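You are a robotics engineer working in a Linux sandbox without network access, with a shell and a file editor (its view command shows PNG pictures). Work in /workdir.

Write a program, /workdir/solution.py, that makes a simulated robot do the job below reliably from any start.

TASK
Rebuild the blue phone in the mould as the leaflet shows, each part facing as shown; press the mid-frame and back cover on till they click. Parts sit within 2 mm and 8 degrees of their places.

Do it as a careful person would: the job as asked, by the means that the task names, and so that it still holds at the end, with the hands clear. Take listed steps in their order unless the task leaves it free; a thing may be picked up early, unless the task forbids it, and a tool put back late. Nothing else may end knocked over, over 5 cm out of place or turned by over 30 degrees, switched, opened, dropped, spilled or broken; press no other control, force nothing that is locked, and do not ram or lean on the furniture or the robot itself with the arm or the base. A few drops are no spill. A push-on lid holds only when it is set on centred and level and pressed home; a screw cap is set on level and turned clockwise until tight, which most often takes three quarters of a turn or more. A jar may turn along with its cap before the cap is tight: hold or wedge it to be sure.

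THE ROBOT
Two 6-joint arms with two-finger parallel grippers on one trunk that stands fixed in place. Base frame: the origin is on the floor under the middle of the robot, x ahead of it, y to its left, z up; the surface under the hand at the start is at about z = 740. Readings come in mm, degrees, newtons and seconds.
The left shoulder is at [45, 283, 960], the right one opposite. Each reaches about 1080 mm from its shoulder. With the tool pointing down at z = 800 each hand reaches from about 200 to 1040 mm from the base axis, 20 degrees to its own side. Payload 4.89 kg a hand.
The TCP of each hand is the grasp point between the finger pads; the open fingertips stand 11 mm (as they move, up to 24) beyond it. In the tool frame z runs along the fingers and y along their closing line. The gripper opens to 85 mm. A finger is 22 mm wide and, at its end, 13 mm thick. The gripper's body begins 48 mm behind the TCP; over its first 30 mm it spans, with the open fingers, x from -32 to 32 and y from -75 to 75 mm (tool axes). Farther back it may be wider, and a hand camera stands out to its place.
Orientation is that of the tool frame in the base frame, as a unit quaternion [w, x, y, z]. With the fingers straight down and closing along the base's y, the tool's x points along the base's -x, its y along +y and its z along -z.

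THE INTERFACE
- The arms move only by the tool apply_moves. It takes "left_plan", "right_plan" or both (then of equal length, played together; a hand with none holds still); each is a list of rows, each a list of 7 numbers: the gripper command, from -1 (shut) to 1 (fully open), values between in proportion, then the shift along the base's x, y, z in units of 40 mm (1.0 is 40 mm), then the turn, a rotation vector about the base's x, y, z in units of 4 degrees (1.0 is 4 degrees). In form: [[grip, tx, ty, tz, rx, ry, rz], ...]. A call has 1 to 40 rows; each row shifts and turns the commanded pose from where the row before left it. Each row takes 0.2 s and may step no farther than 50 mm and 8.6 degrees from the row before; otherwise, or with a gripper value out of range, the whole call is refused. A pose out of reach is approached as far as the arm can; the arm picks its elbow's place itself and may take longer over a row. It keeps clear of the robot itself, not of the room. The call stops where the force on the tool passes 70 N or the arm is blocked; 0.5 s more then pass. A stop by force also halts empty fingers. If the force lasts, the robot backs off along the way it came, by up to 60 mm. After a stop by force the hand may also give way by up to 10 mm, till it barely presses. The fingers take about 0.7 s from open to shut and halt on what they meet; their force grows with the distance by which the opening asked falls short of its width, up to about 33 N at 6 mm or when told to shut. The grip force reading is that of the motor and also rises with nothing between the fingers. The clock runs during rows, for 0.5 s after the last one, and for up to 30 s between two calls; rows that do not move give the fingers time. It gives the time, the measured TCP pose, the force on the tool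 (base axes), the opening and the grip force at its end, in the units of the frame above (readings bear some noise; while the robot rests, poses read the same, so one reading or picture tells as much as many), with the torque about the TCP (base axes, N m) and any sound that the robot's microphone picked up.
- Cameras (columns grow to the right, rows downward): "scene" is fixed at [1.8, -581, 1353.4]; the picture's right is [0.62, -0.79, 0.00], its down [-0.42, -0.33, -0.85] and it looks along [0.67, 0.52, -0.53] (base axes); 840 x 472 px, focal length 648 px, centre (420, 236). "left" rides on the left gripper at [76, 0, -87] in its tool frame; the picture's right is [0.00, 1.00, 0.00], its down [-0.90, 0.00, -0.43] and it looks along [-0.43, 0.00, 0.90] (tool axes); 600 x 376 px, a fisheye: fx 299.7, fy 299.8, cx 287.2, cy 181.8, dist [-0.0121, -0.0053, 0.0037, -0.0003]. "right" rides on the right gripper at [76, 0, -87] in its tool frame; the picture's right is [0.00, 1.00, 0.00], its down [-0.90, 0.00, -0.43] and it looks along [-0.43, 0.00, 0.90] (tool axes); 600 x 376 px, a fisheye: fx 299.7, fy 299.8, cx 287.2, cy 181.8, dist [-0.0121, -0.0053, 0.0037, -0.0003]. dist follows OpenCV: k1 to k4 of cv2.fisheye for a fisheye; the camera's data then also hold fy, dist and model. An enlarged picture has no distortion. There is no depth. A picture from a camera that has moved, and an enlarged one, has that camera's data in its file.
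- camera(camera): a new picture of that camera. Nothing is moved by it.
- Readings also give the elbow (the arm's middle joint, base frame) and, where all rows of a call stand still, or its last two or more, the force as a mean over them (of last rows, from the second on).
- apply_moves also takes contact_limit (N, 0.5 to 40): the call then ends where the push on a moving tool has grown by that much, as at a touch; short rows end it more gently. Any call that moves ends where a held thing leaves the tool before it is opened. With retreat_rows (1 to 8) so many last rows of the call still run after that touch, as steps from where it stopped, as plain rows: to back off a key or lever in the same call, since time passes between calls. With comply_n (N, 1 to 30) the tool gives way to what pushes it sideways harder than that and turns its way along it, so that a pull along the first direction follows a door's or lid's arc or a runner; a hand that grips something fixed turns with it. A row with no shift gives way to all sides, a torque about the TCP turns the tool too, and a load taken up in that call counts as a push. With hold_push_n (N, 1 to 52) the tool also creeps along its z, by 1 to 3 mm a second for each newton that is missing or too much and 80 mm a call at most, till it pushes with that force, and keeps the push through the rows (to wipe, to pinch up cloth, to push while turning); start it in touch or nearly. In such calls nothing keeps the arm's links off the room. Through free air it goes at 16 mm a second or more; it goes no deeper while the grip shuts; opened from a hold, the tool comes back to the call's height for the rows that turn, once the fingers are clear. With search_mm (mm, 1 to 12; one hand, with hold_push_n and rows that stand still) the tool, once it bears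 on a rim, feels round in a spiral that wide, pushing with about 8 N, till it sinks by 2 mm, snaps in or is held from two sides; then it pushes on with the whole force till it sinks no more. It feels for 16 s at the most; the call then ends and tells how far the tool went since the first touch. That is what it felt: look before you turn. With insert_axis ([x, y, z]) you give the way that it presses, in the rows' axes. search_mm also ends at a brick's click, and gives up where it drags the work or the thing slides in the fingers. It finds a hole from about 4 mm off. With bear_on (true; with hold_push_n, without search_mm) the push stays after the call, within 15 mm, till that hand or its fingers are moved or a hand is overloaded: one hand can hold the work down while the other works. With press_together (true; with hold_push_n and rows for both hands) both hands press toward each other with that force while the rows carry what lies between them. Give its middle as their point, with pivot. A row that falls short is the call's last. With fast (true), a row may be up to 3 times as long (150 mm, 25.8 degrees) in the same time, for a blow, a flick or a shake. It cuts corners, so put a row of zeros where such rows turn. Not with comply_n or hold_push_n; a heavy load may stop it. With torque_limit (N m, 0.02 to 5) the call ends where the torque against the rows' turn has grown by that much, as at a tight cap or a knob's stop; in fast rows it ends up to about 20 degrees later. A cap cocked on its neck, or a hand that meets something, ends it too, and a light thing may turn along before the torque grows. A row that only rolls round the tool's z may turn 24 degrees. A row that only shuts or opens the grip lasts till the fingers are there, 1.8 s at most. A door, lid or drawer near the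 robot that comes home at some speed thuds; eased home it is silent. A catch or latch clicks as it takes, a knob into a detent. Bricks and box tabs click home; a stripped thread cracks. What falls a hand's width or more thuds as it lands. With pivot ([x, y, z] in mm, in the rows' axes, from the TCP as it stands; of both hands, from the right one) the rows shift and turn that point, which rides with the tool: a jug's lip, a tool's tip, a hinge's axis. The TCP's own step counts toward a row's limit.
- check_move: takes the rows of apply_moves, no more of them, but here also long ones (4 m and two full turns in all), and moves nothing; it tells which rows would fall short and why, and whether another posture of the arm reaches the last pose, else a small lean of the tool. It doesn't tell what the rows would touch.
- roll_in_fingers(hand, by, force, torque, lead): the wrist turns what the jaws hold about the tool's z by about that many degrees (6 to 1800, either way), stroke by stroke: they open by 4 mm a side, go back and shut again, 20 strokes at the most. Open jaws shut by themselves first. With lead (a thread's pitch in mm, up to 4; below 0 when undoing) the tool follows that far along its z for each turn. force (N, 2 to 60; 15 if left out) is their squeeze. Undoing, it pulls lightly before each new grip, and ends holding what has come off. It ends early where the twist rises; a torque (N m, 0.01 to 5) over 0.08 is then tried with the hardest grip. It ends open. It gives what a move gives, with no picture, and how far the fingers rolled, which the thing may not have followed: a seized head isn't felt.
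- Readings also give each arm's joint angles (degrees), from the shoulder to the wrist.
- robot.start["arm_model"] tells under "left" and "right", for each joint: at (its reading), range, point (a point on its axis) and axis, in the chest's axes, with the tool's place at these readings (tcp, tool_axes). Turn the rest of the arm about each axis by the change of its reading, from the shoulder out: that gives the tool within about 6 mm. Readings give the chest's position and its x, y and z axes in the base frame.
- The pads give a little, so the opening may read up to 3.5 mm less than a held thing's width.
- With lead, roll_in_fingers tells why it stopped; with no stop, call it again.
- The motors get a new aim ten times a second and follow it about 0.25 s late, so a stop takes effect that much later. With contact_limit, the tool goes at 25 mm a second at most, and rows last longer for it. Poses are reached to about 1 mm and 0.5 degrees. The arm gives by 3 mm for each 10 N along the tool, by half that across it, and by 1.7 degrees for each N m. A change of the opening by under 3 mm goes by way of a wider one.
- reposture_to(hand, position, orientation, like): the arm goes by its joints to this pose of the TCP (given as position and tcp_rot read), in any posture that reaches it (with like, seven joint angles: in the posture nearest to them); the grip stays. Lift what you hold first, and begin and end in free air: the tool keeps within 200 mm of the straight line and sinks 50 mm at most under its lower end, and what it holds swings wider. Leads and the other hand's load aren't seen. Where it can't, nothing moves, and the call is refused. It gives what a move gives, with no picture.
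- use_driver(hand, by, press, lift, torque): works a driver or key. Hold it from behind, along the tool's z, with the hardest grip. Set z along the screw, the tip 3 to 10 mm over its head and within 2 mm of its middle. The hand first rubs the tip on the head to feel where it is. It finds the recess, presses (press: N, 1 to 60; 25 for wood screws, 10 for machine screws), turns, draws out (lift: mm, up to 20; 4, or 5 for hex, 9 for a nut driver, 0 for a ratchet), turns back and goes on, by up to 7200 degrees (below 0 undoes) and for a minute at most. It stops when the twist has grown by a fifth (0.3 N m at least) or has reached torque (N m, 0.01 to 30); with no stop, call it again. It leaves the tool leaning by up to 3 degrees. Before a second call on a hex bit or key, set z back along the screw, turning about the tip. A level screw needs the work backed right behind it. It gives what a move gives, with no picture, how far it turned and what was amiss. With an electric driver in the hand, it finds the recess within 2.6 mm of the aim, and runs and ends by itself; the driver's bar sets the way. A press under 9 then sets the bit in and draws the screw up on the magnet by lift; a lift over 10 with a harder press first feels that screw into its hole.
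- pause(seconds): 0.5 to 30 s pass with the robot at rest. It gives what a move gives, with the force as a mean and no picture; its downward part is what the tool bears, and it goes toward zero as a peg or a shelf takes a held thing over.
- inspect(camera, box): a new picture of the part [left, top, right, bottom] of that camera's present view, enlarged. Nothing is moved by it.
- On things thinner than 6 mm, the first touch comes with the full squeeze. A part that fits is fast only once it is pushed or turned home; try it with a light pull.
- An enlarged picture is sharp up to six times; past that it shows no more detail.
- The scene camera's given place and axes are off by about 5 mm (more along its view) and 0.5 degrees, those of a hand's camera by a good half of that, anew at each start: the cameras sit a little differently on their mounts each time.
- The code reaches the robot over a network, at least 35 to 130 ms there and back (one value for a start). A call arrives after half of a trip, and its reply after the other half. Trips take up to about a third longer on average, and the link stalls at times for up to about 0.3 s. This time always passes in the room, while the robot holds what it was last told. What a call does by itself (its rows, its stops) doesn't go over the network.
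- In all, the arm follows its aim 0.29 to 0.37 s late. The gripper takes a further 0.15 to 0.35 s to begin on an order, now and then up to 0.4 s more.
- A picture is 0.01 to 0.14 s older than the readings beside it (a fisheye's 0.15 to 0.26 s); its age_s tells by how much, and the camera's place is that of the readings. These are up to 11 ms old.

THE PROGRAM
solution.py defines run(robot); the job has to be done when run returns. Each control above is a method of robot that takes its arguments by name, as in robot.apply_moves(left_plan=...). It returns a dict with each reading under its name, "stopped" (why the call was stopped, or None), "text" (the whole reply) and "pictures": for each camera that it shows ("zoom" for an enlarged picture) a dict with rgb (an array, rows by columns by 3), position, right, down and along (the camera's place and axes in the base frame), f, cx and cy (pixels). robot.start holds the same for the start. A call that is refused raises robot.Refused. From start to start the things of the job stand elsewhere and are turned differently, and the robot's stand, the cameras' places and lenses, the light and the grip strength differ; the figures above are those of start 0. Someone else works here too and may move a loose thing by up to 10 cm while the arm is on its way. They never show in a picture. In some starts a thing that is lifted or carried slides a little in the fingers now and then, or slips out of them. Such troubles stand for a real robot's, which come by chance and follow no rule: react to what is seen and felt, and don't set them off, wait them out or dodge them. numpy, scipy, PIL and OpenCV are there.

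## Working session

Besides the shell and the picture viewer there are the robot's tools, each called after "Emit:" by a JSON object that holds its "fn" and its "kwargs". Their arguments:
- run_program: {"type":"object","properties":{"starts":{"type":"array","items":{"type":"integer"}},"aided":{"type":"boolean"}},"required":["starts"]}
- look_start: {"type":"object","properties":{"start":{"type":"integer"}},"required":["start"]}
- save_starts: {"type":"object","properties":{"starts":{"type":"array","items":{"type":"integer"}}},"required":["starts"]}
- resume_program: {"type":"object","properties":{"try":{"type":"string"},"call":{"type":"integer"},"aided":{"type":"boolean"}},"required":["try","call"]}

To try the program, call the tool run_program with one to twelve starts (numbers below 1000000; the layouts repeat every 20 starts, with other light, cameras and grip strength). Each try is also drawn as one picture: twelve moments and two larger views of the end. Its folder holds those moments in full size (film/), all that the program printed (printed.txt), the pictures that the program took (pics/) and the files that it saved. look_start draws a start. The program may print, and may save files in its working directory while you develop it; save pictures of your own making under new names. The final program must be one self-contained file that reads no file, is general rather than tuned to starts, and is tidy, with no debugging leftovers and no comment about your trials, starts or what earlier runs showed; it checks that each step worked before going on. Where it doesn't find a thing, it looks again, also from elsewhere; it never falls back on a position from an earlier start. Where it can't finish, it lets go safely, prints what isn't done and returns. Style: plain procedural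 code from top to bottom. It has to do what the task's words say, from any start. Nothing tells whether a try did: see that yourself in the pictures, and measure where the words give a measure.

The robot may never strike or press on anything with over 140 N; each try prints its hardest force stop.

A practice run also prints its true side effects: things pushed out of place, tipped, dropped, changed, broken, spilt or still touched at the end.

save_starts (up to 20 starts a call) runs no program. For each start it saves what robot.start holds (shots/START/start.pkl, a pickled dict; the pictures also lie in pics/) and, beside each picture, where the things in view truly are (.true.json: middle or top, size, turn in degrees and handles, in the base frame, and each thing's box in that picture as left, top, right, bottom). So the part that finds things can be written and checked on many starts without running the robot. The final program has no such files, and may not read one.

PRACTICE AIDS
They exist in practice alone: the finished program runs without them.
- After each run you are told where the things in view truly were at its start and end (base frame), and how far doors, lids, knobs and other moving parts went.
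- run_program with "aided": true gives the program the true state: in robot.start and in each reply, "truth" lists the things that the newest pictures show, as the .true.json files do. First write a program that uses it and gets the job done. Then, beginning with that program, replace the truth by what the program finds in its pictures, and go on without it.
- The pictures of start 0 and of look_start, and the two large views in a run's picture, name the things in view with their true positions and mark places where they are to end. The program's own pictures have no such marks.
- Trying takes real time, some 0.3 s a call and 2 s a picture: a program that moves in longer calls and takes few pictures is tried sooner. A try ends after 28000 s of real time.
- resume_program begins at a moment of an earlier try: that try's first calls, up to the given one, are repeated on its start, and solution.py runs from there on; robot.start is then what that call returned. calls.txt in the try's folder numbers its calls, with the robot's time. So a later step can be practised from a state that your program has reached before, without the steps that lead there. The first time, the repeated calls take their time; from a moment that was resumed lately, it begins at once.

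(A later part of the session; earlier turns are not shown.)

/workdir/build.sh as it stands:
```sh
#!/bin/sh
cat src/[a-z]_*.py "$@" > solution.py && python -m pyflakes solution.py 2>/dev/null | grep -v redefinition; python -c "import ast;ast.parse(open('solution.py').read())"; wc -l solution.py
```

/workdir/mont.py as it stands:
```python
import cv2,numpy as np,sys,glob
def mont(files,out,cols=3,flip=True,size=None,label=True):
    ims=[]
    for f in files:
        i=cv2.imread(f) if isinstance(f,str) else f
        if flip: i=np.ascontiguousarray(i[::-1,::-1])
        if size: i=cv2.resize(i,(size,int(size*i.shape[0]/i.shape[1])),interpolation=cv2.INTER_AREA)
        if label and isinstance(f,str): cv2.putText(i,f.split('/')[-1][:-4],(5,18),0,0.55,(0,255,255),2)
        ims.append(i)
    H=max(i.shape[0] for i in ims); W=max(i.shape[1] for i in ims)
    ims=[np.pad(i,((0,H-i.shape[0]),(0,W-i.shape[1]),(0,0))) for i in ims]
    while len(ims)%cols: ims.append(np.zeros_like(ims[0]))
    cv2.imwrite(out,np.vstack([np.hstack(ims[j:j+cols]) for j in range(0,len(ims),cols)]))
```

```bash
cd /workdir && cat src/e_* src/f_*
```

```text
# ---------------------------------------------------------------- planning
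# Heights are mapped in the mould's axes. A grasp is the pose of the point between the fingertips.

MAP_CORNER, MAP_SHAPE, CELLS = np.array([-560, -340]), (1400, 2240), 2
GAP = 2.5


def is_small(name):
    return BODIES[name].radius < 15


def is_large(name):
    return BODIES[name].radius > 50


def centre_of(name):
    return carry(world.parts[name], BODIES[name].middle)


def others(name, among=None):
    return {other: world.parts[other] for other in (world.parts if among is None else among) if other != name}


def seat_of(name):
    """Where a part belongs."""
    if name == 'screen frame':
        return raised(world.mould, PAD)
    return world.parts['screen frame'] @ pose(SEATS[name])


def nearest_seat(name, place):
    """The seat, turned as far toward a pose as the part's symmetry allows."""
    turn = yaw_of(inv(seat_of(name)) @ place)
    return seat_of(name) @ pose(turn=(0, 0, turn - wrap(turn, SYMMETRY.get(name, 360))))


def cells_of(points):
    return np.clip(np.rint((points[..., :2] - MAP_CORNER) * CELLS), 0, np.array(MAP_SHAPE[::-1]) - 1).astype(np.int32)


def paint(heights, piece, place):
    corners = carry(place, [(*corner, z) for corner in piece.outline for z in (piece.bottom, piece.top)])
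    cells = cells_of(corners)
    low, high = cells.min(0), cells.max(0) + 1
    inside = cv2.fillConvexPoly(np.zeros((high - low)[::-1], np.uint8), cv2.convexHull(cells - low), 1) > 0
    top = np.full(inside.shape, corners[:, 2].max())
    if abs(place[2, 2]) > 0.5:
        origin = carry(place, (0, 0, piece.top if place[2, 2] > 0 else piece.bottom))
        spots = np.dstack(np.meshgrid(*map(np.arange, low, high))) / CELLS + MAP_CORNER
        top = np.minimum(top, origin[2] - (spots - origin[:2]) @ place[:2, 2] / place[2, 2])
    window = heights[low[1]:high[1], low[0]:high[0]]
    window[inside] = np.maximum(window, top)[inside]


def height_map(parts):
    heights = np.full(MAP_SHAPE, TABLE, np.float32)
    heights[:(BENCH_EDGE - MAP_CORNER[1]) * CELLS] = -100
    for piece in [prism(rectangle(*fixture[:4]), TABLE, fixture[4]) for fixture in FIXTURES] + BODIES['mould'].prisms:
        paint(heights, piece, np.eye(4))
    for name, place in parts.items():
        for piece in BODIES[name].prisms:
            paint(heights, piece, inv(world.mould) @ place)
    return heights


def widened(heights, margin):
    return cv2.dilate(heights, np.ones((int(2 * margin * CELLS) + 1,) * 2, np.uint8))


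def clearance(heights, points):
    """How high points of the base frame are above the map."""
    local = on_bench(points)
    cells = cells_of(local)
    return local[..., 2] - heights[cells[..., 1], cells[..., 0]]


def hand_points(width):
    """Points under the fingers, as they go between this width and GAP more a side, and under the rest of the hand."""
    outward = np.linspace(0, GAP + 13, 9)
    fingers = [(x, side * (width / 2 + y), -max(0, y - GAP - 7) / 4)
               for x in np.linspace(-11, 11, 11) for y in outward for side in (-1, 1)]
    links = [(x, side * (width / 2 + 32), -40) for x in (-20, 20) for side in (-1, 1)]
    body = [(x, y, -54) for x in (-32, 0, 32) for y in (-75, -40, 0, 40, 75)]
    camera = [(x, y, -75) for x in (60, 105) for y in (-28, 28)]
    wrist = [(x, y, z) for x, y in circle(0, 0, 110)[::2] for z in (-160, -300)]
    return np.array(fingers + links + body + camera + wrist)


def leaflet_overlap(points, part):
    """How far points reach to where the leaflet may lean; it can't stand before the part."""
    local = on_bench(points)
    foot = max(LEAFLET_FOOT, on_bench(part)[1] + 10)
    return max(0, (local[:, 1] - foot - 0.7 * (local[:, 2] - TABLE)).max())


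def hull_points(name):
    """Points along the edges of the shape that the fingers meet."""
    body = BODIES[name]
    outline = body.prisms[0].outline if name == 'motor' else rectangle(0, 0, *body.size[:2], 0.3)
    return solid([prism(outline, 0, min(body.size[2], max(4.0, body.prisms[0].top)))], 1).points


def grasp_frames(name, pitches):
    """Axes for a hand that closes across the part, pitched by these angles from the part's own z."""
    centre = world.parts[name] @ pose(BODIES[name].middle)
    frames = [(pitch, centre @ pose(turn=(0, 0, yaw)) @ DOWN @ pose(turn=(0, pitch, 0)))
              for yaw in range(0, 360, 15 if name == 'motor' else 90) for pitch in pitches]
    return [(pitch, frame) for pitch, frame in frames if tilt_of(frame @ DOWN) < 56]


def grasps(name, pitches):
    """Grasps in each of those frames, slid along the pads and as deep as there is room and need."""
    points, heights = carry(world.parts[name], hull_points(name)), height_map(others(name))
    tight, roomy = widened(heights, 1), widened(heights, 2.5)
    rises = GRIP_HEIGHTS.get(name, 0) + np.arange(0, 10, 0.5)
    found = []
    for pitch, frame in grasp_frames(name, pitches):
        local = carry(inv(frame), points)
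        longest = abs(local[:, 0]).max() + 7
        for slide in np.linspace(-longest, longest, 2 * int(longest / (1.5 if is_small(name) else 3)) + 1):
            under, near = (local[abs(local[:, 0] - slide) < half] for half in (10, 12.5))
            if len(under) < 6 or np.ptp(near[:, 1]) > 76:
                continue
            width = np.ptp(near[:, 1])
            sides = [under[abs(under[:, 1] - end) < 0.6] for end in (under[:, 1].min(), under[:, 1].max())]
            deepest = frame @ pose((slide, near[:, 1].min() + width / 2, under[:, 2].max()))
            swept = carry(deepest, hand_points(width)) - rises[:, None, None] * deepest[:3, 2]
            free = clearance(tight, swept).min(1) > -0.4
            if not free[-1]:
                continue
            step = len(free) - np.argmin(np.r_[free[::-1], False])
            bite = under[:, 2].max() - max(0, rises[step]) - max(side[:, 2].min() for side in sides)
            if bite > 0.9 and width - np.ptp(under[:, 1]) < 0.5:
                found.append(SimpleNamespace(
                    pose=deepest @ pose((0, 0, -rises[step])), width=width, pitch=pitch, slide=slide, rise=rises[step],
                    bite=bite, length=min(np.ptp(side[:, 0]) for side in sides),
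                    grounded=clearance(heights, swept[step]).min() < 0.2,
                    cramp=np.clip(-0.4 - clearance(roomy, swept[step]).min(), 0, 2),
                    leaflet=leaflet_overlap(swept[step], frame[:3, 3])))
    return found


def release_height(name, fingers, heights):
    """How high over its seat a part is let go, so that neither it nor these points of the fingers touch anything."""
    return max(REST_HEIGHTS.get(name, RIM - FLOOR), -clearance(heights, fingers).min()) + 0.7


def greatest_lean(pitch):
    """How far the hand can lean near the bench, which is less where that brings its camera down."""
    return 55 if pitch > 0 else 28


def choose_grasp(hand, name, to_seat):
    """The best grasp. Its seat is where the part can go straight away, or None if it has to be laid down first.

    One camera can't tell how deep a small part sits in the fingers, so it goes to its seat only from a grasp in which
    its underside is flush with the fingertips, both having stood on the same ground.
    """
    place = world.parts[name]
    in_phone = widened(height_map(others(name, world.placed)), 1)
    options = grasps(name, [0]) or grasps(name, range(-165, 180, 15))
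    options = [grasp for grasp in options if abs(wrist_turn(hand, grasp.pose)) < WRIST_RANGE]
    for grasp in options:
        grasp.flush = tilt_of(place) < 0.01 and grasp.pitch == 0 and grasp.rise == 0 and grasp.grounded
        grasp.seat, onward = None, 12 if to_seat else 0
        if to_seat and grasp.pitch == 0 and (grasp.flush or not is_small(name)):
            for turn in range(0, 360, SYMMETRY.get(name, 360)):
                seat = seat_of(name) @ pose(turn=(0, 0, turn))
                end = seat @ inv(place) @ grasp.pose
                drop = release_height(name, carry(end, hand_points(grasp.width)), in_phone)
                twist = abs(wrist_turn(hand, end))
                if twist < WRIST_RANGE and drop + twist / 150 < onward:
                    grasp.seat, onward = seat, drop + twist / 150
        tried = sum(np.exp(-norm(six_of(inv(grasp.pose) @ failed) / [4, 4, 4, 20, 20, 20])) for failed in world.failed)
        grasp.cost = (onward + 3 * max(0, 3.4 - grasp.bite) + 0.3 * max(0, 9 - grasp.length) * (name != 'motor')
                      + 0.1 * abs(grasp.slide) + grasp.cramp + 0.2 * grasp.leaflet + 6 * tried
                      + abs(wrist_turn(hand, grasp.pose)) / 150 + tilt_of(grasp.pose @ DOWN) / 20
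                      + max(0, abs(grasp.pitch) - greatest_lean(grasp.pitch)) / 8)
    return min(options, key=lambda grasp: grasp.cost, default=None)


def free_spot(name, turn):
    """A pose for a part, turned by a multiple of 90 from the mould, on a clear flat piece of the bench nearby."""
    heights = height_map(others(name))
    room = BODIES[name].size[:2] + ((40, 12) if is_large(name) else 50)
    kernel = np.ones(np.int32(CELLS * (room if turn % 180 else room[::-1])), np.uint8)
    spots = np.mgrid[-280:281:5, -150:121:5].reshape(2, -1).T
    columns, rows = cells_of(spots).T
    highest, lowest = cv2.dilate(heights, kernel)[rows, columns], cv2.erode(heights, kernel)[rows, columns]
    best = np.argmin(100 * (highest - lowest) + norm(spots - 0.7 * on_bench(centre_of(name))[:2], axis=1))
    return world.mould @ pose((*spots[best], highest[best]), (0, 0, turn))


# ---------------------------------------------------------------- finding things

TILES = [(x, y, TABLE + 4) for x, rows in zip((-285, -95, 95, 285), (1, -1, 1, -1)) for y in (-90, 95)[::rows]]
LEAST_MERIT = {'back cover': 0.75, 'motor': 0.85, 'mould': 0.9}


def convincing(name, found):
    return found is not None and found.support > 0.45 and merit(found) > LEAST_MERIT.get(name, 1.15)


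def blockers(name, held=()):
    """The bodies at the mould that may hide a thing."""
    places = {'mould': world.mould, **others(name, world.placed), **dict(held)}
    return [(BODIES[other], place) for other, place in places.items() if other != name]


def find_mould(hand):
    for x, y in [(540, 0), (540, 250), (400, -100), (680, -100), (400, 150)]:
        point = np.array([x, y, BENCH_HEIGHT - TABLE])
        move(hand, viewpoint(hand, point, 0, 430, 16), rest=2)
        found = recognise([look(hand, point, 270)], 'mould', point, 190, 15)
        if convincing('mould', found):
            return pose((*found.pose[:2, 3], point[2]), (0, 0, yaw_of(found.pose)))
    raise Trouble('the mould was not found')


def calibrate(hand):
    """Corrects the camera's mount, and the mould's pose, by views with the wrist turned four ways."""
    centre, sights = world.mould[:3, 3], []
    for turn in (-135, -45, 45, 135):
        view = view_from(hand, centre, 100, easy_yaw(hand, centre) + turn, 250, 13)
        found = recognise([view], 'mould', centre, 25, 15)
        if convincing('mould', found):
            sights.append((view.camera, inv(view.camera) @ found.pose))
    if len(sights) < 3:
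        raise Trouble('the mould could not be seen well enough')

    def misfit(x):
        mould = pose((*x[6:8], centre[2]), (0, 0, x[8]))
        errors = [six_of(inv(mould) @ camera @ pose_of(x[:6]) @ seen) * [1, 1, 1, 4, 4, 4] for camera, seen in sights]
        return np.r_[np.ravel(errors), x[:6] * [0.1, 0.1, 0.1, 1.5, 1.5, 1.5]]

    x = least_squares(misfit, np.r_[np.zeros(6), centre[:2], yaw_of(world.mould)], loss='soft_l1').x
    hand.mount = hand.mount @ pose_of(x[:6])
    world.mould = pose((*x[6:8], centre[2]), (0, 0, x[8]))


def gauge_fingertips(hand):
    """Touches the bare pad and looks at the mould, to learn where the fingertips end in the camera's picture."""
    hand.asked, errors = 12, []
    tool = upright(carry(world.mould, (0, 0, PAD + tip_length(12))), square_yaw(hand, world.mould[:3, 3]))
    travel(hand, raised(tool, 8), CLEAR_HEIGHT)
    for _ in range(3):
        if touch(hand, raised(tool, -5)):
            found = fit([look(hand, world.mould[:3, 3], 85)], 'mould', world.mould, spread(3, 0.3), 4)
            if found.support > 0.5:
                errors.append(carry(inv(hand.aim) @ found.pose, (0, 0, PAD))[2] - tip_length(hand.opening))
        back_off(hand, 5)
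    if not errors:
        raise Trouble('the fingertips could not be gauged on the mould')
    hand.mount = raised(hand.mount, -np.mean(errors))


def wide_views(points, turn):
    views = []
    for point in points:
        hand = hand_for(point)
        views.append((point, view_from(hand, point, 155, wrap(yaw_of(world.mould), 90) + turn, 400, 16)))
    return views


def sightings(name, views, lean):
    """Where a part may lie, going by wide views, the likeliest point first."""
    body, taken = BODIES[name], height_map(others(name)) - height_map({})
    guesses, points = [], []
    for point, view in views:
        for score, guess in search(view, name, point, 105, lean, 4):
            x, y, _ = spot = on_bench(carry(guess, body.middle))
            if abs(x) < 400 and BENCH_EDGE < y < LEAFLET_FOOT + 25:
                guesses.append((score - 0.2 * (taken[tuple(cells_of(spot)[::-1])] > 0), guess, view))
    guesses.sort(key=lambda guess: -guess[0])
    fits = [(score, fit([view], name, guess, spread(5, 12), 1.3 * pixel_size(body)))
            for score, guess, view in guesses[:6]]
    for _, found in sorted(fits, key=lambda pair: -2 * pair[0] - merit(pair[1])):
        point = carry(found.pose, body.middle)
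        if all(norm(point - other) > 12 for other in points):
            points.append(point)
    return points[:3]


def places_to_look(name, survey):
    """Yields points where a part may lie, looking ever more widely."""
    if name in world.parts:
        last = centre_of(name)
        yield last
        yield from sightings(name, wide_views([last], 0), 180)
    if survey:
        yield from sightings(name, survey, 40)
        yield from sightings(name, survey, 180)
    for turn in (0, 90, -90):
        yield from sightings(name, wide_views(carry(world.mould, TILES), turn), 180)


def settled(views, name, found):
    """A part's pose, laid exactly flat if it lies face up over level ground."""
    body, heights = BODIES[name], height_map(others(name))
    underside = carry(found.pose, hull_points(name) * [1, 1, 0])
    ground = underside[:, 2] - clearance(heights, underside)
    level = np.mean(ground > ground.max() - 0.1) > 0.9
    if not level or tilt_of(found.pose) > 150 / body.radius or abs(found.pose[2, 3] - ground.max()) > 5:
        return found.pose
    flat = pose((*found.pose[:2, 3], ground.max()), (0, 0, yaw_of(found.pose)))
    flat = fit(views, name, flat, spread((2, 2, 1), (0.1, 0.1, 3)), 1.5, blockers(name)).pose
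    return pose((*flat[:2, 3], ground.max()), (0, 0, yaw_of(flat)))


def find(name, survey=()):
    """Measures how a part lies."""
    for point in places_to_look(name, survey):
        views = close_views(point, 1.1 * BODIES[name].radius + 22)
        found = recognise(views, name, point, 22, 60, blockers(name))
        if found is None or merit(found) < 1.4:
            found = max(filter(None, [found, recognise(views, name, point, 22, 180, blockers(name))]),
                        key=merit, default=None)
        if convincing(name, found):
            world.parts[name] = settled(views, name, found)
            return
    raise Trouble(f'the {name} was not found')
```

```bash
cd /workdir && cat src/g_* src/h_* tail_dev.py
```

```text
# ---------------------------------------------------------------- handling
# A hold is the pose of a part in the tool's axes, and whether that is known well enough to seat the part.

SQUEEZE = 3


def holding(hand):
    return hand.opening > hand.asked + 1.4


def let_go(hand):
    set_opening(hand, hand.opening + 2 * GAP)
    back_off(hand, 30)


def deviation(name, place, target):
    """How far a part's corners are from those of a target pose: at most sideways, and their heights over it."""
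    corners = hull_points(name)
    errors = carry(inv(target) @ place, corners) - corners
    return norm(errors[:, :2], axis=1).max(), errors[:, 2]


def watch(hand, name, hold, view, leeway):
    """Measures the held part anew. A small one that has slid by more than leeway is no longer known."""
    doubt = spread((1.5, 1.5, 0.02), (0.3, 0.3, 1 if name == 'motor' else 3)) if is_small(name) else spread(3, 6)
    found = fit([view], name, hand.aim @ hold.pose, doubt, 2.5 if is_small(name) else 5)
    place = inv(hand.aim) @ found.pose
    slid = is_small(name) and deviation(name, place, hold.pose)[0] > leeway
    hold.known &= holding(hand) and found.support > 0.45 and not slid
    if hold.known:
        hold.pose = place


def approach(hand, name, grasp):
    """Brings the open fingers round a part, after a last look at it. Tells whether they got there."""
    body, tool = BODIES[name], grasp.pose @ pose((0, 0, -tip_length(grasp.width)))
    hand.asked = grasp.width + 2 * GAP
    if travel(hand, tool @ pose((0, 0, -35)), CLEAR_HEIGHT) or touch(hand, tool @ pose((0, 0, -12)), 4):
        return False
    doubt = spread((1.5, 1.5, 0.3), (0.5, 0.5, 2)) if is_small(name) else spread(1.5, 1.5)
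    found = fit([look(hand, centre_of(name), body.radius + 10)], name, world.parts[name], doubt, 2.5, blockers(name))
    shift = (found.pose @ inv(world.parts[name]) @ grasp.pose)[:3, 3] - grasp.pose[:3, 3]
    if found.support < 0.4 or norm(shift) > 4 or norm(six_of(inv(tool) @ hand.aim)[3:]) > 3:
        return False
    tool, world.parts[name] = pose(0.7 * shift) @ tool, pose(0.7 * shift) @ world.parts[name]
    move(hand, tool @ pose((0, 0, -8)))
    beyond = 2.5 * grasp.grounded
    short = touch(hand, tool @ pose((0, 0, beyond)))
    grasp.flush &= short > 0
    return short - beyond < min(2.2, grasp.bite)


def pick(hand, name, grasp):
    """Takes hold of a part and lifts it. Gives the hold, or None if the fingers didn't get it."""
    if approach(hand, name, grasp):
        set_opening(hand, grasp.width - SQUEEZE)
    if not holding(hand) or hand.opening > grasp.width + 3:
        if hand.asked < grasp.width:
            set_opening(hand, grasp.width + 2 * GAP)
        back_off(hand, 30)
        return None
    hold = SimpleNamespace(pose=inv(hand.aim) @ world.parts[name], known=grasp.flush or not is_small(name))
    if grasp.flush:
        hold.pose[2, 3] = tip_length(hand.opening)
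    watch(hand, name, hold, look(hand, centre_of(name), BODIES[name].radius + 8), 4)
    move(hand, raised(hand.aim, 25), stride=12)
    if hold.known:
        watch(hand, name, hold, look(hand, (hand.aim @ hold.pose)[:3, 3], BODIES[name].radius + 8), 0.6)
    return hold


def lay_down(hand, name, hold):
    """Lays a held part on a free spot, as nearly face up and as nearly turned to its seat as the hand can."""
    pitch = np.degrees(np.arctan2(hold.pose[0, 2], -hold.pose[2, 2]))
    lean = pose(turn=(0, np.clip(pitch, -greatest_lean(-1), greatest_lean(1)), 0))
    options = []
    for turn in (0, 90, 180, 270):
        spot = free_spot(name, turn)
        tool = upright((0, 0, 0), yaw_of(spot @ inv(hold.pose))) @ lean
        corners = carry(tool @ hold.pose, hull_points(name))
        tool[:3, 3] = spot[:3, 3] - (*corners[:, :2].mean(0), corners[:, 2].min())
        reach = leaflet_overlap(carry(tool, hand_points(hand.opening)), spot[:3, 3])
        twist = abs(wrist_turn(hand, tool))
        options.append((abs(wrap(turn)) / 2 + twist / 3 + 1000 * (twist > WRIST_RANGE - 10) + 20 * reach, tool))
    tool = min(options, key=lambda option: option[0])[1]
    travel(hand, raised(tool, 12), CARRY_HEIGHT)
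    if holding(hand):
        touch(hand, raised(tool, -4), 1.5)


def bring_to_seat(hand, name, hold, seat):
    """Steers a held part by sight to just over its seat, and tells whether it is there."""
    base = 'mould' if is_large(name) else 'screen frame'
    home = world.mould if is_large(name) else world.parts[base]
    in_phone = widened(height_map(others(name, world.placed)), 1)
    if travel(hand, raised(seat @ inv(hold.pose), 12), CARRY_HEIGHT):
        return False
    spare = 0
    for attempt in range(14):
        view = look(hand, seat[:3, 3], max(45, BODIES[name].radius + 12))
        watch(hand, name, hold, view, 0.6)
        tips = seat @ inv(hold.pose) @ pose((0, 0, tip_length(hand.opening)))
        height = release_height(name, carry(tips, hand_points(hand.opening)), in_phone) + spare
        found = fit([view], base, home, spread(1.2, 0.15), 3, blockers(base, {name: hand.aim @ hold.pose}))
        if not hold.known or height > 8 or found.support < 0.3:
            break
        target = raised(found.pose @ inv(home) @ seat, height)
        sideways, heights = deviation(name, hand.aim @ hold.pose, target)
        if sideways < 0.4 + 0.025 * attempt and abs(heights.mean()) < 0.9:
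            return True
        error = six_of(inv(hand.aim) @ target @ inv(hold.pose))
        goal = hand.aim @ pose_of(error * (1 if norm(error[:3]) > 2 else 0.5))
        spare += 0.6 * bool(move(hand, raised(goal, 3), goal, stride=3, rest=2, contact_limit=3))
    move(hand, raised(hand.aim, 20), stride=10)
    return False


def move_part(name, to_seat):
    """Picks a part up and puts it down again: in its seat if that is asked and can be done, else on a free spot.

    Tells whether it was let go over its seat. Otherwise the part is looked for anew.
    """
    hand = hand_for(centre_of(name))
    grasp = choose_grasp(hand, name, to_seat)
    if grasp is None:
        raise Trouble(f'there is no room to grasp the {name}')
    hold, seated = pick(hand, name, grasp), False
    if hold is None:
        world.failed.append(grasp.pose)
    else:
        seated = hold.known and grasp.seat is not None and bring_to_seat(hand, name, hold, grasp.seat)
        if not seated and holding(hand):
            lay_down(hand, name, hold)
        place = hand.aim @ hold.pose
        world.parts[name] = grasp.seat if seated else raised(place, -clearance(height_map(others(name)), place[:3, 3]))
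        let_go(hand)
    if not seated:
        find(name)
    return seated


def press(name):
    """Presses a part on with the shut fingertips, harder and harder until it clicks."""
    hand, top = world.hand, carry(world.parts[name], (0, 0, BODIES[name].size[2]))
    tool = raised(upright(top, square_yaw(hand, top)), tip_length(0))
    hand.asked, world.clicked = 0, False
    travel(hand, raised(tool, 10), CLEAR_HEIGHT)
    touch(hand, raised(tool, -4))
    for force in (10, 16, 24, 32):
        if not world.clicked:
            play(hand, [[0] * 6] * 6, hold_push_n=force)
    hand.aim = reading(hand.side)
    back_off(hand, 25)
    return world.clicked


# ---------------------------------------------------------------- the job

ORDER = ['screen frame', *SEATS]
PRESSED = ['mid-frame', 'back cover']


def align(views, name, place):
    """Corrects the views' cameras by a thing whose pose is known."""
    for view in views:
        found = fit([view], name, place, spread(1.5, 0.2), 3, blockers(name))
        if found.support > 0.35:
            view.camera, view.play = place @ inv(found.pose) @ view.camera, 0.1


def misplaced(names, headroom=0):
    """Looks at parts in the phone, and gives those that aren't in their seats."""
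    seats = np.array([seat_of(name)[:3, 3] for name in names])
    radius = max(BODIES[name].radius for name in names)
    views = close_views(seats[0] + (0, 0, 3), max(radius + 10, 35))
    wrong = []
    align(views, *(('mould', world.mould) if is_large(names[0]) else ('screen frame', world.parts['screen frame'])))
    for name in names:
        found = fit(views, name, world.parts[name], spread(1.5, 4), 2.5, blockers(name))
        seat = nearest_seat(name, found.pose)
        sideways, heights = deviation(name, found.pose, seat)
        if found.support < 0.4 or sideways > 1.6 or heights.max() > 1.2 + headroom:
            wrong.append(name)
        elif name == 'screen frame':
            world.parts[name] = pose((*found.pose[:2, 3], seat[2, 3]), (0, 0, yaw_of(found.pose)))
            align(views, name, world.parts[name])
    return wrong


def check_phone(names, headroom=0):
    """Takes the parts that two looks show out of their seats off the list of placed ones."""
    for name in misplaced(names, headroom):
        if misplaced([name], headroom):
            world.placed.remove(name)
            find(name)


def in_the_way(name):
    x, y, z = on_bench(carry(world.parts[name], hull_points(name))).T
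    return ((abs(x) < 48) & (abs(y) < 80) & (z > 1)).any()


def prepare():
    """Finds the mould and the parts, calibrates both hands and clears the mould."""
    move(world.idle, rest_pose(world.idle))
    world.mould = find_mould(world.hand)
    calibrate(world.hand)
    change_hands()
    calibrate(world.hand)
    survey = wide_views(carry(world.mould, TILES[::world.hand.sign]), 0)
    for name in sorted(ORDER, key=lambda name: -BODIES[name].radius):
        find(name, survey)
    for name in ORDER:
        for _ in range(ATTEMPTS):
            if in_the_way(name):
                move_part(name, False)
        if in_the_way(name):
            raise Trouble(f'the {name} could not be taken off the mould')
    gauge_fingertips(world.hand)
    change_hands()
    gauge_fingertips(world.hand)


def assemble():
    attempts = dict.fromkeys(ORDER, 0)
    while len(world.placed) < len(ORDER):
        name = next(name for name in ORDER if name not in world.placed)
        attempts[name] += 1
        if attempts[name] > ATTEMPTS:
            raise Trouble(f'the {name} could not be seated')
        if not move_part(name, True):
            continue
        world.placed.append(name)
        if name not in PRESSED:
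            check_phone(world.placed[:])
            continue
        check_phone([name], 5)
        if name in world.placed and (not press(name) or misplaced([name]) and misplaced([name])):
            world.placed.remove(name)
            raise Trouble(f'the {name} did not click home')


def clear_hands():
    """Sets down what the working hand may still hold, and takes the hand away."""
    hand = world.hand
    if holding(hand):
        touch(hand, raised(hand.aim, -80), 2)
        let_go(hand)
    hand.asked = min(85, max(hand.asked, hand.opening))
    move(hand, raised(hand.aim, max(0, BENCH_HEIGHT + 200 - hand.aim[2, 3])), rest_pose(hand))


ATTEMPTS = 10


def run(robot):
    world.robot, world.reply = robot, robot.start
    world.parts, world.placed, world.failed, world.clicked = {}, [], [], False
    world.hand, world.idle = new_hand('left'), new_hand('right')
    try:
        prepare()
        assemble()
        print('The phone is rebuilt.')
    except (Trouble, robot.Refused) as trouble:
        print(f'Stopped: {trouble}. Not done:', ', '.join(name for name in ORDER if name not in world.placed))
    clear_hands()


import pickle,time,sys
np.set_printoptions(suppress=True,precision=2,linewidth=200)
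VIEWS=[]; TRUTH={}; STATES=[]
NAMES={'screen frame':'pocketed screen frame','logic board':'blue logic board','jack':'headphone jack module','earpiece':'silver earpiece module','camera':'square rear camera','speaker':'black and white loudspeaker','port board':'green port board','motor':'round vibration motor','battery':'yellow-banded battery','mid-frame':'small mid-frame','back cover':'blue back cover'}
LOG=open('log.txt','w'); T0=time.process_time()
def log(*a): print(f'[{world.robot.n}]',*a,file=LOG,flush=True)
def note(r):
    t=r.get('truth') or []
    if isinstance(t,dict): t=t.get('things',[])
    for x in t: TRUTH[x['name']]=x
class Spy:
    def __init__(s,r): s.r=r; s.start=r.start; s.Refused=r.Refused; s.n=0; note(r.start)
    def __getattr__(s,k):
        def f(**a):
            r=getattr(s.r,k)(**a); note(r); s.n+=1
            if r.get('heard'): log('HEARD',r['heard'])
            if r.get('stopped'): log('   stop',sys._getframe(3).f_code.co_name,sys._getframe(4).f_code.co_name,str(r['stopped'])[:110],r.get(world.hand.side+'_wrist_force'))
            return r
        return f
def tr(name):
    t=TRUTH.get(NAMES.get(name)); return t and (t['centre'],t['yaw'],t['tilt'])
_look=look
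def look(hand,point,radius):
    v=_look(hand,point,radius); v.n=len(VIEWS)
    VIEWS.append(dict(png=cv2.imencode('.jpg',v.rgb.astype(np.uint8),[1,96])[1],f=v.f,centre=v.centre,camera=v.camera,aim=hand.aim,mount=hand.mount,opening=hand.opening,side=hand.side,call=world.robot.n,fits=[],truth=dict(TRUTH),by=sys._getframe(1).f_code.co_name,point=point,parts=dict(world.parts),placed=list(world.placed),mould=getattr(world,'mould',None)))
    return v
_fit=fit
def fit(views,name,guess,*a):
    r=_fit(views,name,guess,*a); by=sys._getframe(1).f_code.co_name
    if by in ('watch','approach','bring_to_seat','misplaced','align','gauge_fingertips'):
        for v in views: VIEWS[v.n]['fits'].append((name,VIEWS[v.n]['camera']@inv(v.camera)@r.pose))
        if by!='align' or r.support<.6: log('   ',by,'v',views[0].n,name,f's{r.support:.2f} c{r.colour:.2f}',six_of(inv(guess)@r.pose),tr(name) if by in ('misplaced','approach') else '')
    return r
_rec=recognise
def recognise(views,name,*a):
    r=_rec(views,name,*a)
    if r:
        for v in views: VIEWS[v.n]['fits'].append((name,r.pose))
        log('  recognise v',views[0].n,name,f's{r.support:.2f} c{r.colour:.2f}',carry(r.pose,BODIES[name].middle),f'yaw {yaw_of(r.pose):.1f} tilt {tilt_of(r.pose):.1f}',tr(name))
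    else: log('  recognise v',views[0].n,name,None,tr(name))
    return r
_dev=deviation
def deviation(name,place,target):
    r=_dev(name,place,target); by=sys._getframe(1).f_code.co_name
    if by!='watch': log('      dev',by,name,f'side {r[0]:.2f} h {r[1].min():.2f}..{r[1].max():.2f}',six_of(inv(target)@place))
    return r
def traced(fn,show):
    f=globals()[fn]
    def g(*a):
        r=f(*a); log(fn,*show(r,*a)); return r
    globals()[fn]=g
traced('find',lambda r,n,*a:(n,centre_of(n),f'yaw {yaw_of(world.parts[n]):.1f} tilt {tilt_of(world.parts[n]):.1f}',tr(n),f'cpu {time.process_time()-T0:.0f}'))
traced('sightings',lambda r,n,v,l:(n,l,np.array(r).round().tolist()))
traced('calibrate',lambda r,h:(h.side,six_of(h.mount),six_of(world.mould)))
traced('gauge_fingertips',lambda r,h:(h.side,six_of(h.mount)))
traced('choose_grasp',lambda r,h,n,t:(h.side,n,r and ({k:round(float(v),1) for k,v in vars(r).items() if k not in('pose','seat')},'direct' if r.seat is not None else 'INDIRECT',f'wrist {wrist_turn(h,r.pose):.0f} lean {tilt_of(r.pose@DOWN):.0f}')))
traced('touch',lambda r,*a:(f'short {r:.1f}',))
traced('approach',lambda r,*a:(r,))
traced('pick',lambda r,h,n,g:(n,r and (r.known,six_of(DOWN@pose((0,0,-tip_length(h.opening)))@r.pose)),h.asked,h.opening,world.reply[h.side+'_finger_force']))
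traced('release_height',lambda r,*a:()) if 0 else None
traced('lay_down',lambda r,h,n,*a:(n,on_bench(h.aim[:3,3]),holding(h)))
traced('bring_to_seat',lambda r,h,n,hold,s:(n,r,hold.known,holding(h),'height',((h.aim@hold.pose)[2,3]-s[2,3]).round(1)))
traced('misplaced',lambda r,*a:(r,))
traced('press',lambda r,*a:(r,))
_mp=move_part
def move_part(name,to_seat):
    STATES.append((world.robot.n,name,pickle.dumps({k:v for k,v in vars(world).items() if k not in('robot','reply')}))); log('==== move_part',name,to_seat,'clock',world.reply['clock'])
    return _mp(name,to_seat)
_run=run
def run(robot):
    try: _run(Spy(robot))
    finally:
        pickle.dump(VIEWS,open('views.pkl','wb')); pickle.dump(STATES,open('states.pkl','wb')); print('calls',world.robot.n,'views',len(VIEWS),'cpu',round(time.process_time()-T0))
```

```bash
cd /workdir && ./build.sh tail_dev.py && cat dev.py && cat exp_lib.py | head -60
```

```text
1323 solution.py
import glob,sys,time,pickle
for f in sorted(glob.glob('/workdir/src/[a-z]_*.py')): exec(compile(open(f).read(),f,'exec'))
from data import load,NAMES
from mont import mont
np.set_printoptions(suppress=True,precision=2,linewidth=200)
KEY=dict(frame='screen frame',board='logic board',jack='jack',ear='earpiece',cam='camera',spk='speaker',port='port board',motor='motor',batt='battery',mid='mid-frame',cover='back cover',mould='mould')
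def mkview(z,HE=np.eye(4)):
    C=np.eye(4); C[:3,:3]=Rotation.from_matrix(np.c_[z['right'],z['down'],z['along']]).as_matrix(); C[:3,3]=z['position']
    rgb=z['rgb'].astype(np.float32)
    return SimpleNamespace(rgb=rgb,smooth=cv2.GaussianBlur(rgb,(0,0),.8),f=z['f'],centre=np.array([z['cx'],z['cy']])-.5,camera=C@HE,fingers=[],play=.6)
def overlay(view,items,crop=None,size=300,blockers=()):
    im=view.rgb[...,::-1].astype(np.uint8).copy(); k=2; im=cv2.resize(im,None,fx=k,fy=k,interpolation=cv2.INTER_CUBIC); c=None
    for name,P in items:
        seen=inv(view.camera)@P; b=BODIES[name]
        e=visible_edges(b,seen,[(o,inv(view.camera)@p) for o,p in [*blockers,*view.fingers]])
        uv=(pixels(view,carry(seen,e[0]))+.5)*k-.5
        for u in uv: cv2.circle(im,tuple(np.int32(np.clip(u,-1e4,1e4)*16)),24,(0,255,0) if c is None else (255,0,255),-1,cv2.LINE_AA,4)
        if c is None: m=carry(seen,b.middle); c=pixels(view,m)*k; r=int(view.f*k*(crop or b.radius*1.3+3)/m[2])
    if c is not None and crop!=0:
        im=cv2.getRectSubPix(im,(2*r,2*r),(float(c[0]),float(c[1])))
    return cv2.resize(im,(size,size*im.shape[0]//im.shape[1]),interpolation=cv2.INTER_AREA)
def label(im,s):
    for i,l in enumerate(s.split('\n')): cv2.putText(im,l,(3,14+15*i),0,.45,(0,0,0),3); cv2.putText(im,l,(3,14+15*i),0,.45,(0,255,255),1)
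    return im
def loadviews(d):
    out=[]
    for z in pickle.load(open(glob.glob(f'/workdir/runs/{d}*')[0]+'/views.pkl' if '/' not in d else d,'rb')):
        out.append(z)
    return out
def V(z):
    rgb=cv2.imdecode(z['png'],1).astype(np.float32)
    h=SimpleNamespace(aim=z['aim'],opening=z['opening'])
    return SimpleNamespace(rgb=rgb,smooth=cv2.GaussianBlur(rgb,(0,0),.8),f=z['f'],centre=z['centre'],camera=z['camera'],fingers=finger_bodies(h),play=.6)
def show(d,idx,cols=4,size=400,crop=0,out='v/a.png',dots=True):
    L=loadviews(d); ims=[]
    for i in idx:
        z=L[i]; im=overlay(V(z),z['fits'] if dots else [],crop=crop,size=size); ims.append(label(np.ascontiguousarray(im[::-1,::-1]),str(i)))
    mont(ims,out,cols,flip=False)
SEAT={'logic board':(0,27.6,2.5),'camera':(18.8,49.8,2.5),'earpiece':(0,51.3,2.5),'jack':(-20.3,49.3,2.5),'motor':(19.8,-50.8,2.5),'port board':(2.5,-47.7,2.5),'speaker':(-17.3,-47.7,2.5),'battery':(0,-12.6,2.5),'mid-frame':(0,0,5),'back cover':(0,0,8)}
def up(P,dz): return pose((0,0,dz))@P
def at(P,z):
    P=P.copy(); P[2,3]=z; return P
def calib(h,M):
    data=[]
    for dy in (-135,-45,45,135):
        c=M[:3,3]; move(h,viewpoint(h,c,easy_yaw(h,c)+dy,250,13),rest=2); v=look(h,c,100)
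        r=recognise([v],'mould',c,25,10); M=r.pose; keep(v,'mould',M); data.append((h.aim,inv(v.camera)@M)); print('mould',r.support,r.colour,six_of(M))
    m0=h.mount
    def res(x):
        return np.r_[np.ravel([six_of(inv(upright(x[6:9],x[9])@DOWN)@a@m0@pose_of(x[:6])@s)*[1,1,1,4,4,4] for a,s in data]),x[:3]*.05]
    x=least_squares(res,np.r_[np.zeros(6),M[:3,3],yaw_of(M)]); print(x.x,x.fun[:-3].reshape(-1,6))
    x=x.x; h.mount=m0@pose_of(x[:6]); M=pose(x[6:9],(0,0,x[9])); h.asked=12
    move(h,upright(carry(M,(0,-25,6.9+24.6+12)),yaw_of(M)+90))
    for i in range(3):
        print(touch(h,20 if i==0 else 6),world.reply['text'][:150].replace('\n',' ')); world.reply=world.robot.pause(seconds=.5)
        v=look(h,M[:3,3],80); r=fit([v],'mould',M,spread(3,.3),4); keep(v,'mould',r.pose)
        print('pad in tool',carry(inv(h.aim)@r.pose,(0,-25,6.9)),tip_length(h.opening),h.aim[:3,3],world.reply['left_wrist_force'],r.support)
        d=carry(inv(h.aim)@r.pose,(0,-25,6.9))[2]-tip_length(h.opening)
        move(h,up(h.aim,3))
    h.mount=pose((0,0,-d))@h.mount; move(h,up(h.aim,60))
    return up(M,d)
def locate(h,name):
    c=np.array(tr(name)[0]); b=BODIES[name]; V=[]; h.asked=85
    for dy,sl in ((-50,12),(50,24)):
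        P=viewpoint(h,c,easy_yaw(h,c)+dy,185+b.radius,sl); move(h,P,rest=2); V.append(look(h,c,b.radius*1.1+18))
    r=recognise(V,name,c,15,45); keep(V[1],name,r.pose)
    print(name,'found',carry(r.pose,b.middle),yaw_of(r.pose),tilt_of(r.pose),'truth',tr(name),round(r.support,2),round(r.colour,2))
    return r.pose
def inhand(h,name,H,sp):
    P=h.aim@H; b=BODIES[name]; v=look(h,carry(P,b.middle),b.radius+6); r=fit([v],name,P,sp,2); r=fit([v],name,r.pose,sp,.7); keep(v,name,r.pose)
    H=inv(h.aim)@r.pose; g=six_of(DOWN@pose((0,0,-tip_length(h.opening)))@H)
    print('  inhand',v.n,g[:3],'tilt',round(tilt_of(DOWN@H),1),'yaw',round(yaw_of(DOWN@H),1),'s',round(r.support,2),'open',h.opening,world.reply['left_finger_force'],'sd',np.sqrt(np.diag(r.doubt)))
    return H
def pick(h,name,axis,off=0,sq=3,prot=0):
    P=locate(h,name); b=BODIES[name]
    if b.radius<15: P=pose(P[:3,3],(0,0,yaw_of(P)))
    w=b.size[axis]; best=None
    for half in (0,180):
        G=P@pose(turn=(0,0,(90 if axis==0 else 0)))@pose((off,0,prot+tip_length(w)))@pose(turn=(0,0,half))@DOWN
        end=wrist_turn(h,MOULD@inv(P)@G); c=max(abs(wrist_turn(h,G)),abs(end))
        if best is None or c<best[0]: best=c,G
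    G=best[1]; h.asked=w+6
    move(h,at(G,h.aim[2,3]),G@pose((0,0,-12)),rest=2)
    v=look(h,carry(P,b.middle),b.radius+8); r=fit([v],name,P,spread(1,.5),2); keep(v,name,r.pose); d=r.pose[:3,3]-P[:3,3]; print('  pre',v.n,d,h.opening)
    G=pose(d)@G; P=pose(d)@P; move(h,G@pose((0,0,-6)))
    t=touch(h,6+(2 if prot==0 and b.radius<15 else 0)); print('  touch',t,(inv(G)@h.aim)[:3,3])
    set_opening(h,w-sq); print('  closed',h.opening,world.reply['left_finger_force'],world.reply['left_wrist_force'])
    H=inv(h.aim)@P; H[1,3]=0; H=inhand(h,name,H,spread(1.5,3))
    move(h,up(h.aim,30),stride=15); H=inhand(h,name,H,spread(1.5,3)); return H
def place(h,name,H,base,B,seat,hover,placed):
    T=B@pose(seat); move(h,at(h.aim,815),at(T@inv(H),815),up(T,hover+4)@inv(H),up(T,hover)@inv(H),rest=2)
    H=inhand(h,name,H,spread(1,2))
    for i in range(5):
        v=look(h,T[:3,3],60 if base=='mould' else 45); r=fit([v],base,B,spread(1,.15),2,[(BODIES[name],h.aim@H)]+[(BODIES[n],B@p) for n,p in placed]); keep(v,base,r.pose)
        B=r.pose; T=B@pose(seat); e=six_of(inv(T)@h.aim@H); print('  err',v.n,e,round(r.support,2))
        if abs(e[:2]).max()<.25 and abs(e[5])<.4: break
        goal=up(T,hover)@inv(H); move(h,up(goal,5),goal,stride=3,rest=2)
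    t=touch(h,hover+3); v=look(h,T[:3,3],60 if base=='mould' else 45); r=fit([v],base,B,spread(1,.15),2,[(BODIES[name],h.aim@H)]+[(BODIES[n],B@p) for n,p in placed]); keep(v,base,r.pose)
```

Emit:
{"fn": "run_program", "kwargs": {"starts": [0,4], "aided": true}}

```text
start 0: the program ran to its end; ended at 836 s after 455 calls; force stops 0; side effects: none; picture: runs/013_start0/film.png
truly, at the start (base frame, mm): pocketed screen frame middle [700.0, 294.0, 745.0], turned 162.0 degrees; blue logic board middle [532.0, -53.0, 748.0], turned 0.0 degrees; headphone jack module middle [468.0, -280.0, 742.0], turned 58.0 degrees; silver earpiece module middle [591.0, 70.0, 742.0], turned 90.0 degrees; square rear camera middle [682.0, -152.0, 746.0], turned 133.0 degrees; black and white loudspeaker middle [445.0, -71.0, 742.0], turned 173.0 degrees; green port board middle [437.0, 14.0, 742.0], turned 116.0 degrees; round vibration motor middle [519.0, 56.0, 742.0], turned 88.0 degrees; yellow-banded battery middle [611.0, -62.0, 749.0], turned -117.0 degrees; small mid-frame middle [579.0, 273.0, 749.0], turned -157.0 degrees; blue back cover middle [698.0, 85.0, 750.0], turned -158.0 degrees; orange narrow plug middle [527.0, 418.0, 743.0], turned -90.0 degrees; label middle [471.0, -440.0, 815.0], turned -90.0 degrees; label feeder middle [511.0, -440.0, 777.0], turned -90.0 degrees; orange wide plug middle [527.0, 482.0, 744.0], turned -90.0 degrees; orange test lead middle [421.0, 450.0, 742.0]
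truly, at the end (base frame, mm): pocketed screen frame middle [590.0, 0.0, 759.0], turned -90.0 degrees; blue logic board middle [618.0, 0.0, 761.0], turned -90.0 degrees; headphone jack module middle [640.0, 20.0, 761.0], turned -89.0 degrees; silver earpiece module middle [642.0, 0.0, 761.0], turned -90.0 degrees; square rear camera middle [640.0, -19.0, 762.0], turned -90.0 degrees; black and white loudspeaker middle [543.0, 17.0, 761.0], turned -89.0 degrees; green port board middle [543.0, -3.0, 761.0], turned -90.0 degrees; round vibration motor middle [540.0, -20.0, 761.0], turned 15.0 degrees; yellow-banded battery middle [578.0, 0.0, 761.0], turned -90.0 degrees; small mid-frame middle [590.0, 0.0, 762.0], turned -90.0 degrees; blue back cover middle [590.0, 0.0, 763.0], turned -90.0 degrees; label middle [471.0, -440.0, 815.0], turned -90.0 degrees; mailer left wall top middle [445.0, -600.0, 741.0], turned to 0.0 degrees (shut 90.0, open 0.0); mailer left inner wall middle [445.0, -568.0, 741.0], turned to 0.0 degrees (shut 90.0, open 0.0); mailer left outer wall middle [445.0, -632.0, 741.0], turned to -0.0 degrees (shut 90.0, open 0.0); white narrow plug middle [527.0, 548.0, 743.0], turned -90.0 degrees
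truly, parts that move: mailer left wall top turns from 90 (shut) to 0 (open) degrees: 0 at the start, 0 to 0 on the way, 0 at the end; mailer left outer wall turns from 90 (shut) to 0 (open) degrees: -0 at the start, -0 to -0 on the way, -0 at the end; mailer left inner wall turns from 90 (shut) to 0 (open) degrees: 0 at the start, 0 to 0 on the way, 0 at the end; mailer left back ear turns from 90 (shut) to 0 (open) degrees: 0 at the start, 0 to 0 on the way, 0 at the end
The phone is rebuilt.
calls 455 views 180 cpu 111

start 4: the program ran to its end; ended at 559 s after 222 calls; force stops 0; side effects: none; picture: runs/013_start4/film.png
truly, at the start (base frame, mm): pocketed screen frame middle [399.0, -92.0, 743.0], turned -14.0 degrees; blue logic board middle [423.0, -275.0, 742.0], turned 153.0 degrees; headphone jack module middle [618.0, -224.0, 745.0], turned 114.0 degrees; silver earpiece module middle [405.0, -210.0, 742.0], turned -153.0 degrees; square rear camera middle [517.0, -165.0, 746.0], turned -65.0 degrees; black and white loudspeaker middle [710.0, -177.0, 742.0], turned 117.0 degrees; green port board middle [417.0, 33.0, 742.0], turned -141.0 degrees; round vibration motor middle [556.0, -197.0, 745.0], turned -1.0 degrees; yellow-banded battery middle [652.0, 173.0, 753.0], turned -109.0 degrees; small mid-frame middle [494.0, 224.0, 753.0], turned 101.0 degrees; blue back cover middle [635.0, -88.0, 750.0], turned 68.0 degrees; orange narrow plug middle [477.0, 418.0, 743.0], turned -90.0 degrees; label middle [421.0, -440.0, 815.0], turned -90.0 degrees; leaflet middle [841.0, -14.0, 873.0], turned -91.0 degrees; label feeder middle [461.0, -440.0, 777.0], turned -90.0 degrees; orange wide plug middle [477.0, 482.0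, 744.0], turned -90.0 degrees
truly, at the end (base frame, mm): pocketed screen frame middle [399.0, -92.0, 743.0], turned -14.0 degrees; blue logic board middle [423.0, -275.0, 742.0], turned 153.0 degrees; headphone jack module middle [618.0, -224.0, 745.0], turned 114.0 degrees; silver earpiece module middle [405.0, -210.0, 742.0], turned -153.0 degrees; square rear camera middle [517.0, -165.0, 746.0], turned -65.0 degrees; black and white loudspeaker middle [710.0, -177.0, 742.0], turned 117.0 degrees; green port board middle [417.0, 33.0, 742.0], turned -141.0 degrees; round vibration motor middle [556.0, -197.0, 745.0], turned -1.0 degrees; yellow-banded battery middle [652.0, 173.0, 753.0], turned -109.0 degrees; small mid-frame middle [494.0, 224.0, 753.0], turned 101.0 degrees; blue back cover middle [417.0, -114.0, 749.0], turned 179.0 degrees; label middle [421.0, -440.0, 815.0], turned -90.0 degrees; white narrow plug middle [477.0, 548.0, 743.0], turned -90.0 degrees; mailer left back ear middle [479.0, -640.0, 741.0], turned to 0.0 degrees (shut 90.0, open 0.0); mailer left wall top middle [395.0, -600.0, 741.0], turned to 0.0 degrees (shut 90.0, open 0.0); mailer left outer wall middle [395.0, -632.0, 741.0], turned to -0.0 degrees (shut 90.0, open 0.0)
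truly, parts that move: mailer left back ear turns from 90 (shut) to 0 (open) degrees: 0 at the start, 0 to 0 on the way, 0 at the end; mailer left wall top turns from 90 (shut) to 0 (open) degrees: 0 at the start, 0 to 0 on the way, 0 at the end; mailer left inner wall turns from 90 (shut) to 0 (open) degrees: 0 at the start, 0 to 0 on the way, 0 at the end; mailer left outer wall turns from 90 (shut) to 0 (open) degrees: -0 at the start, -0 to -0 on the way, -0 at the end; mailer left lid wing turns from 90 (shut) to 0 (open) degrees: 0 at the start, 0 to 0 on the way, 0 at the end
Stopped: the screen frame was not found. Not done: screen frame, logic board, camera, earpiece, jack, motor, port board, speaker, battery, mid-frame, back cover
calls 222 views 95 cpu 193
```

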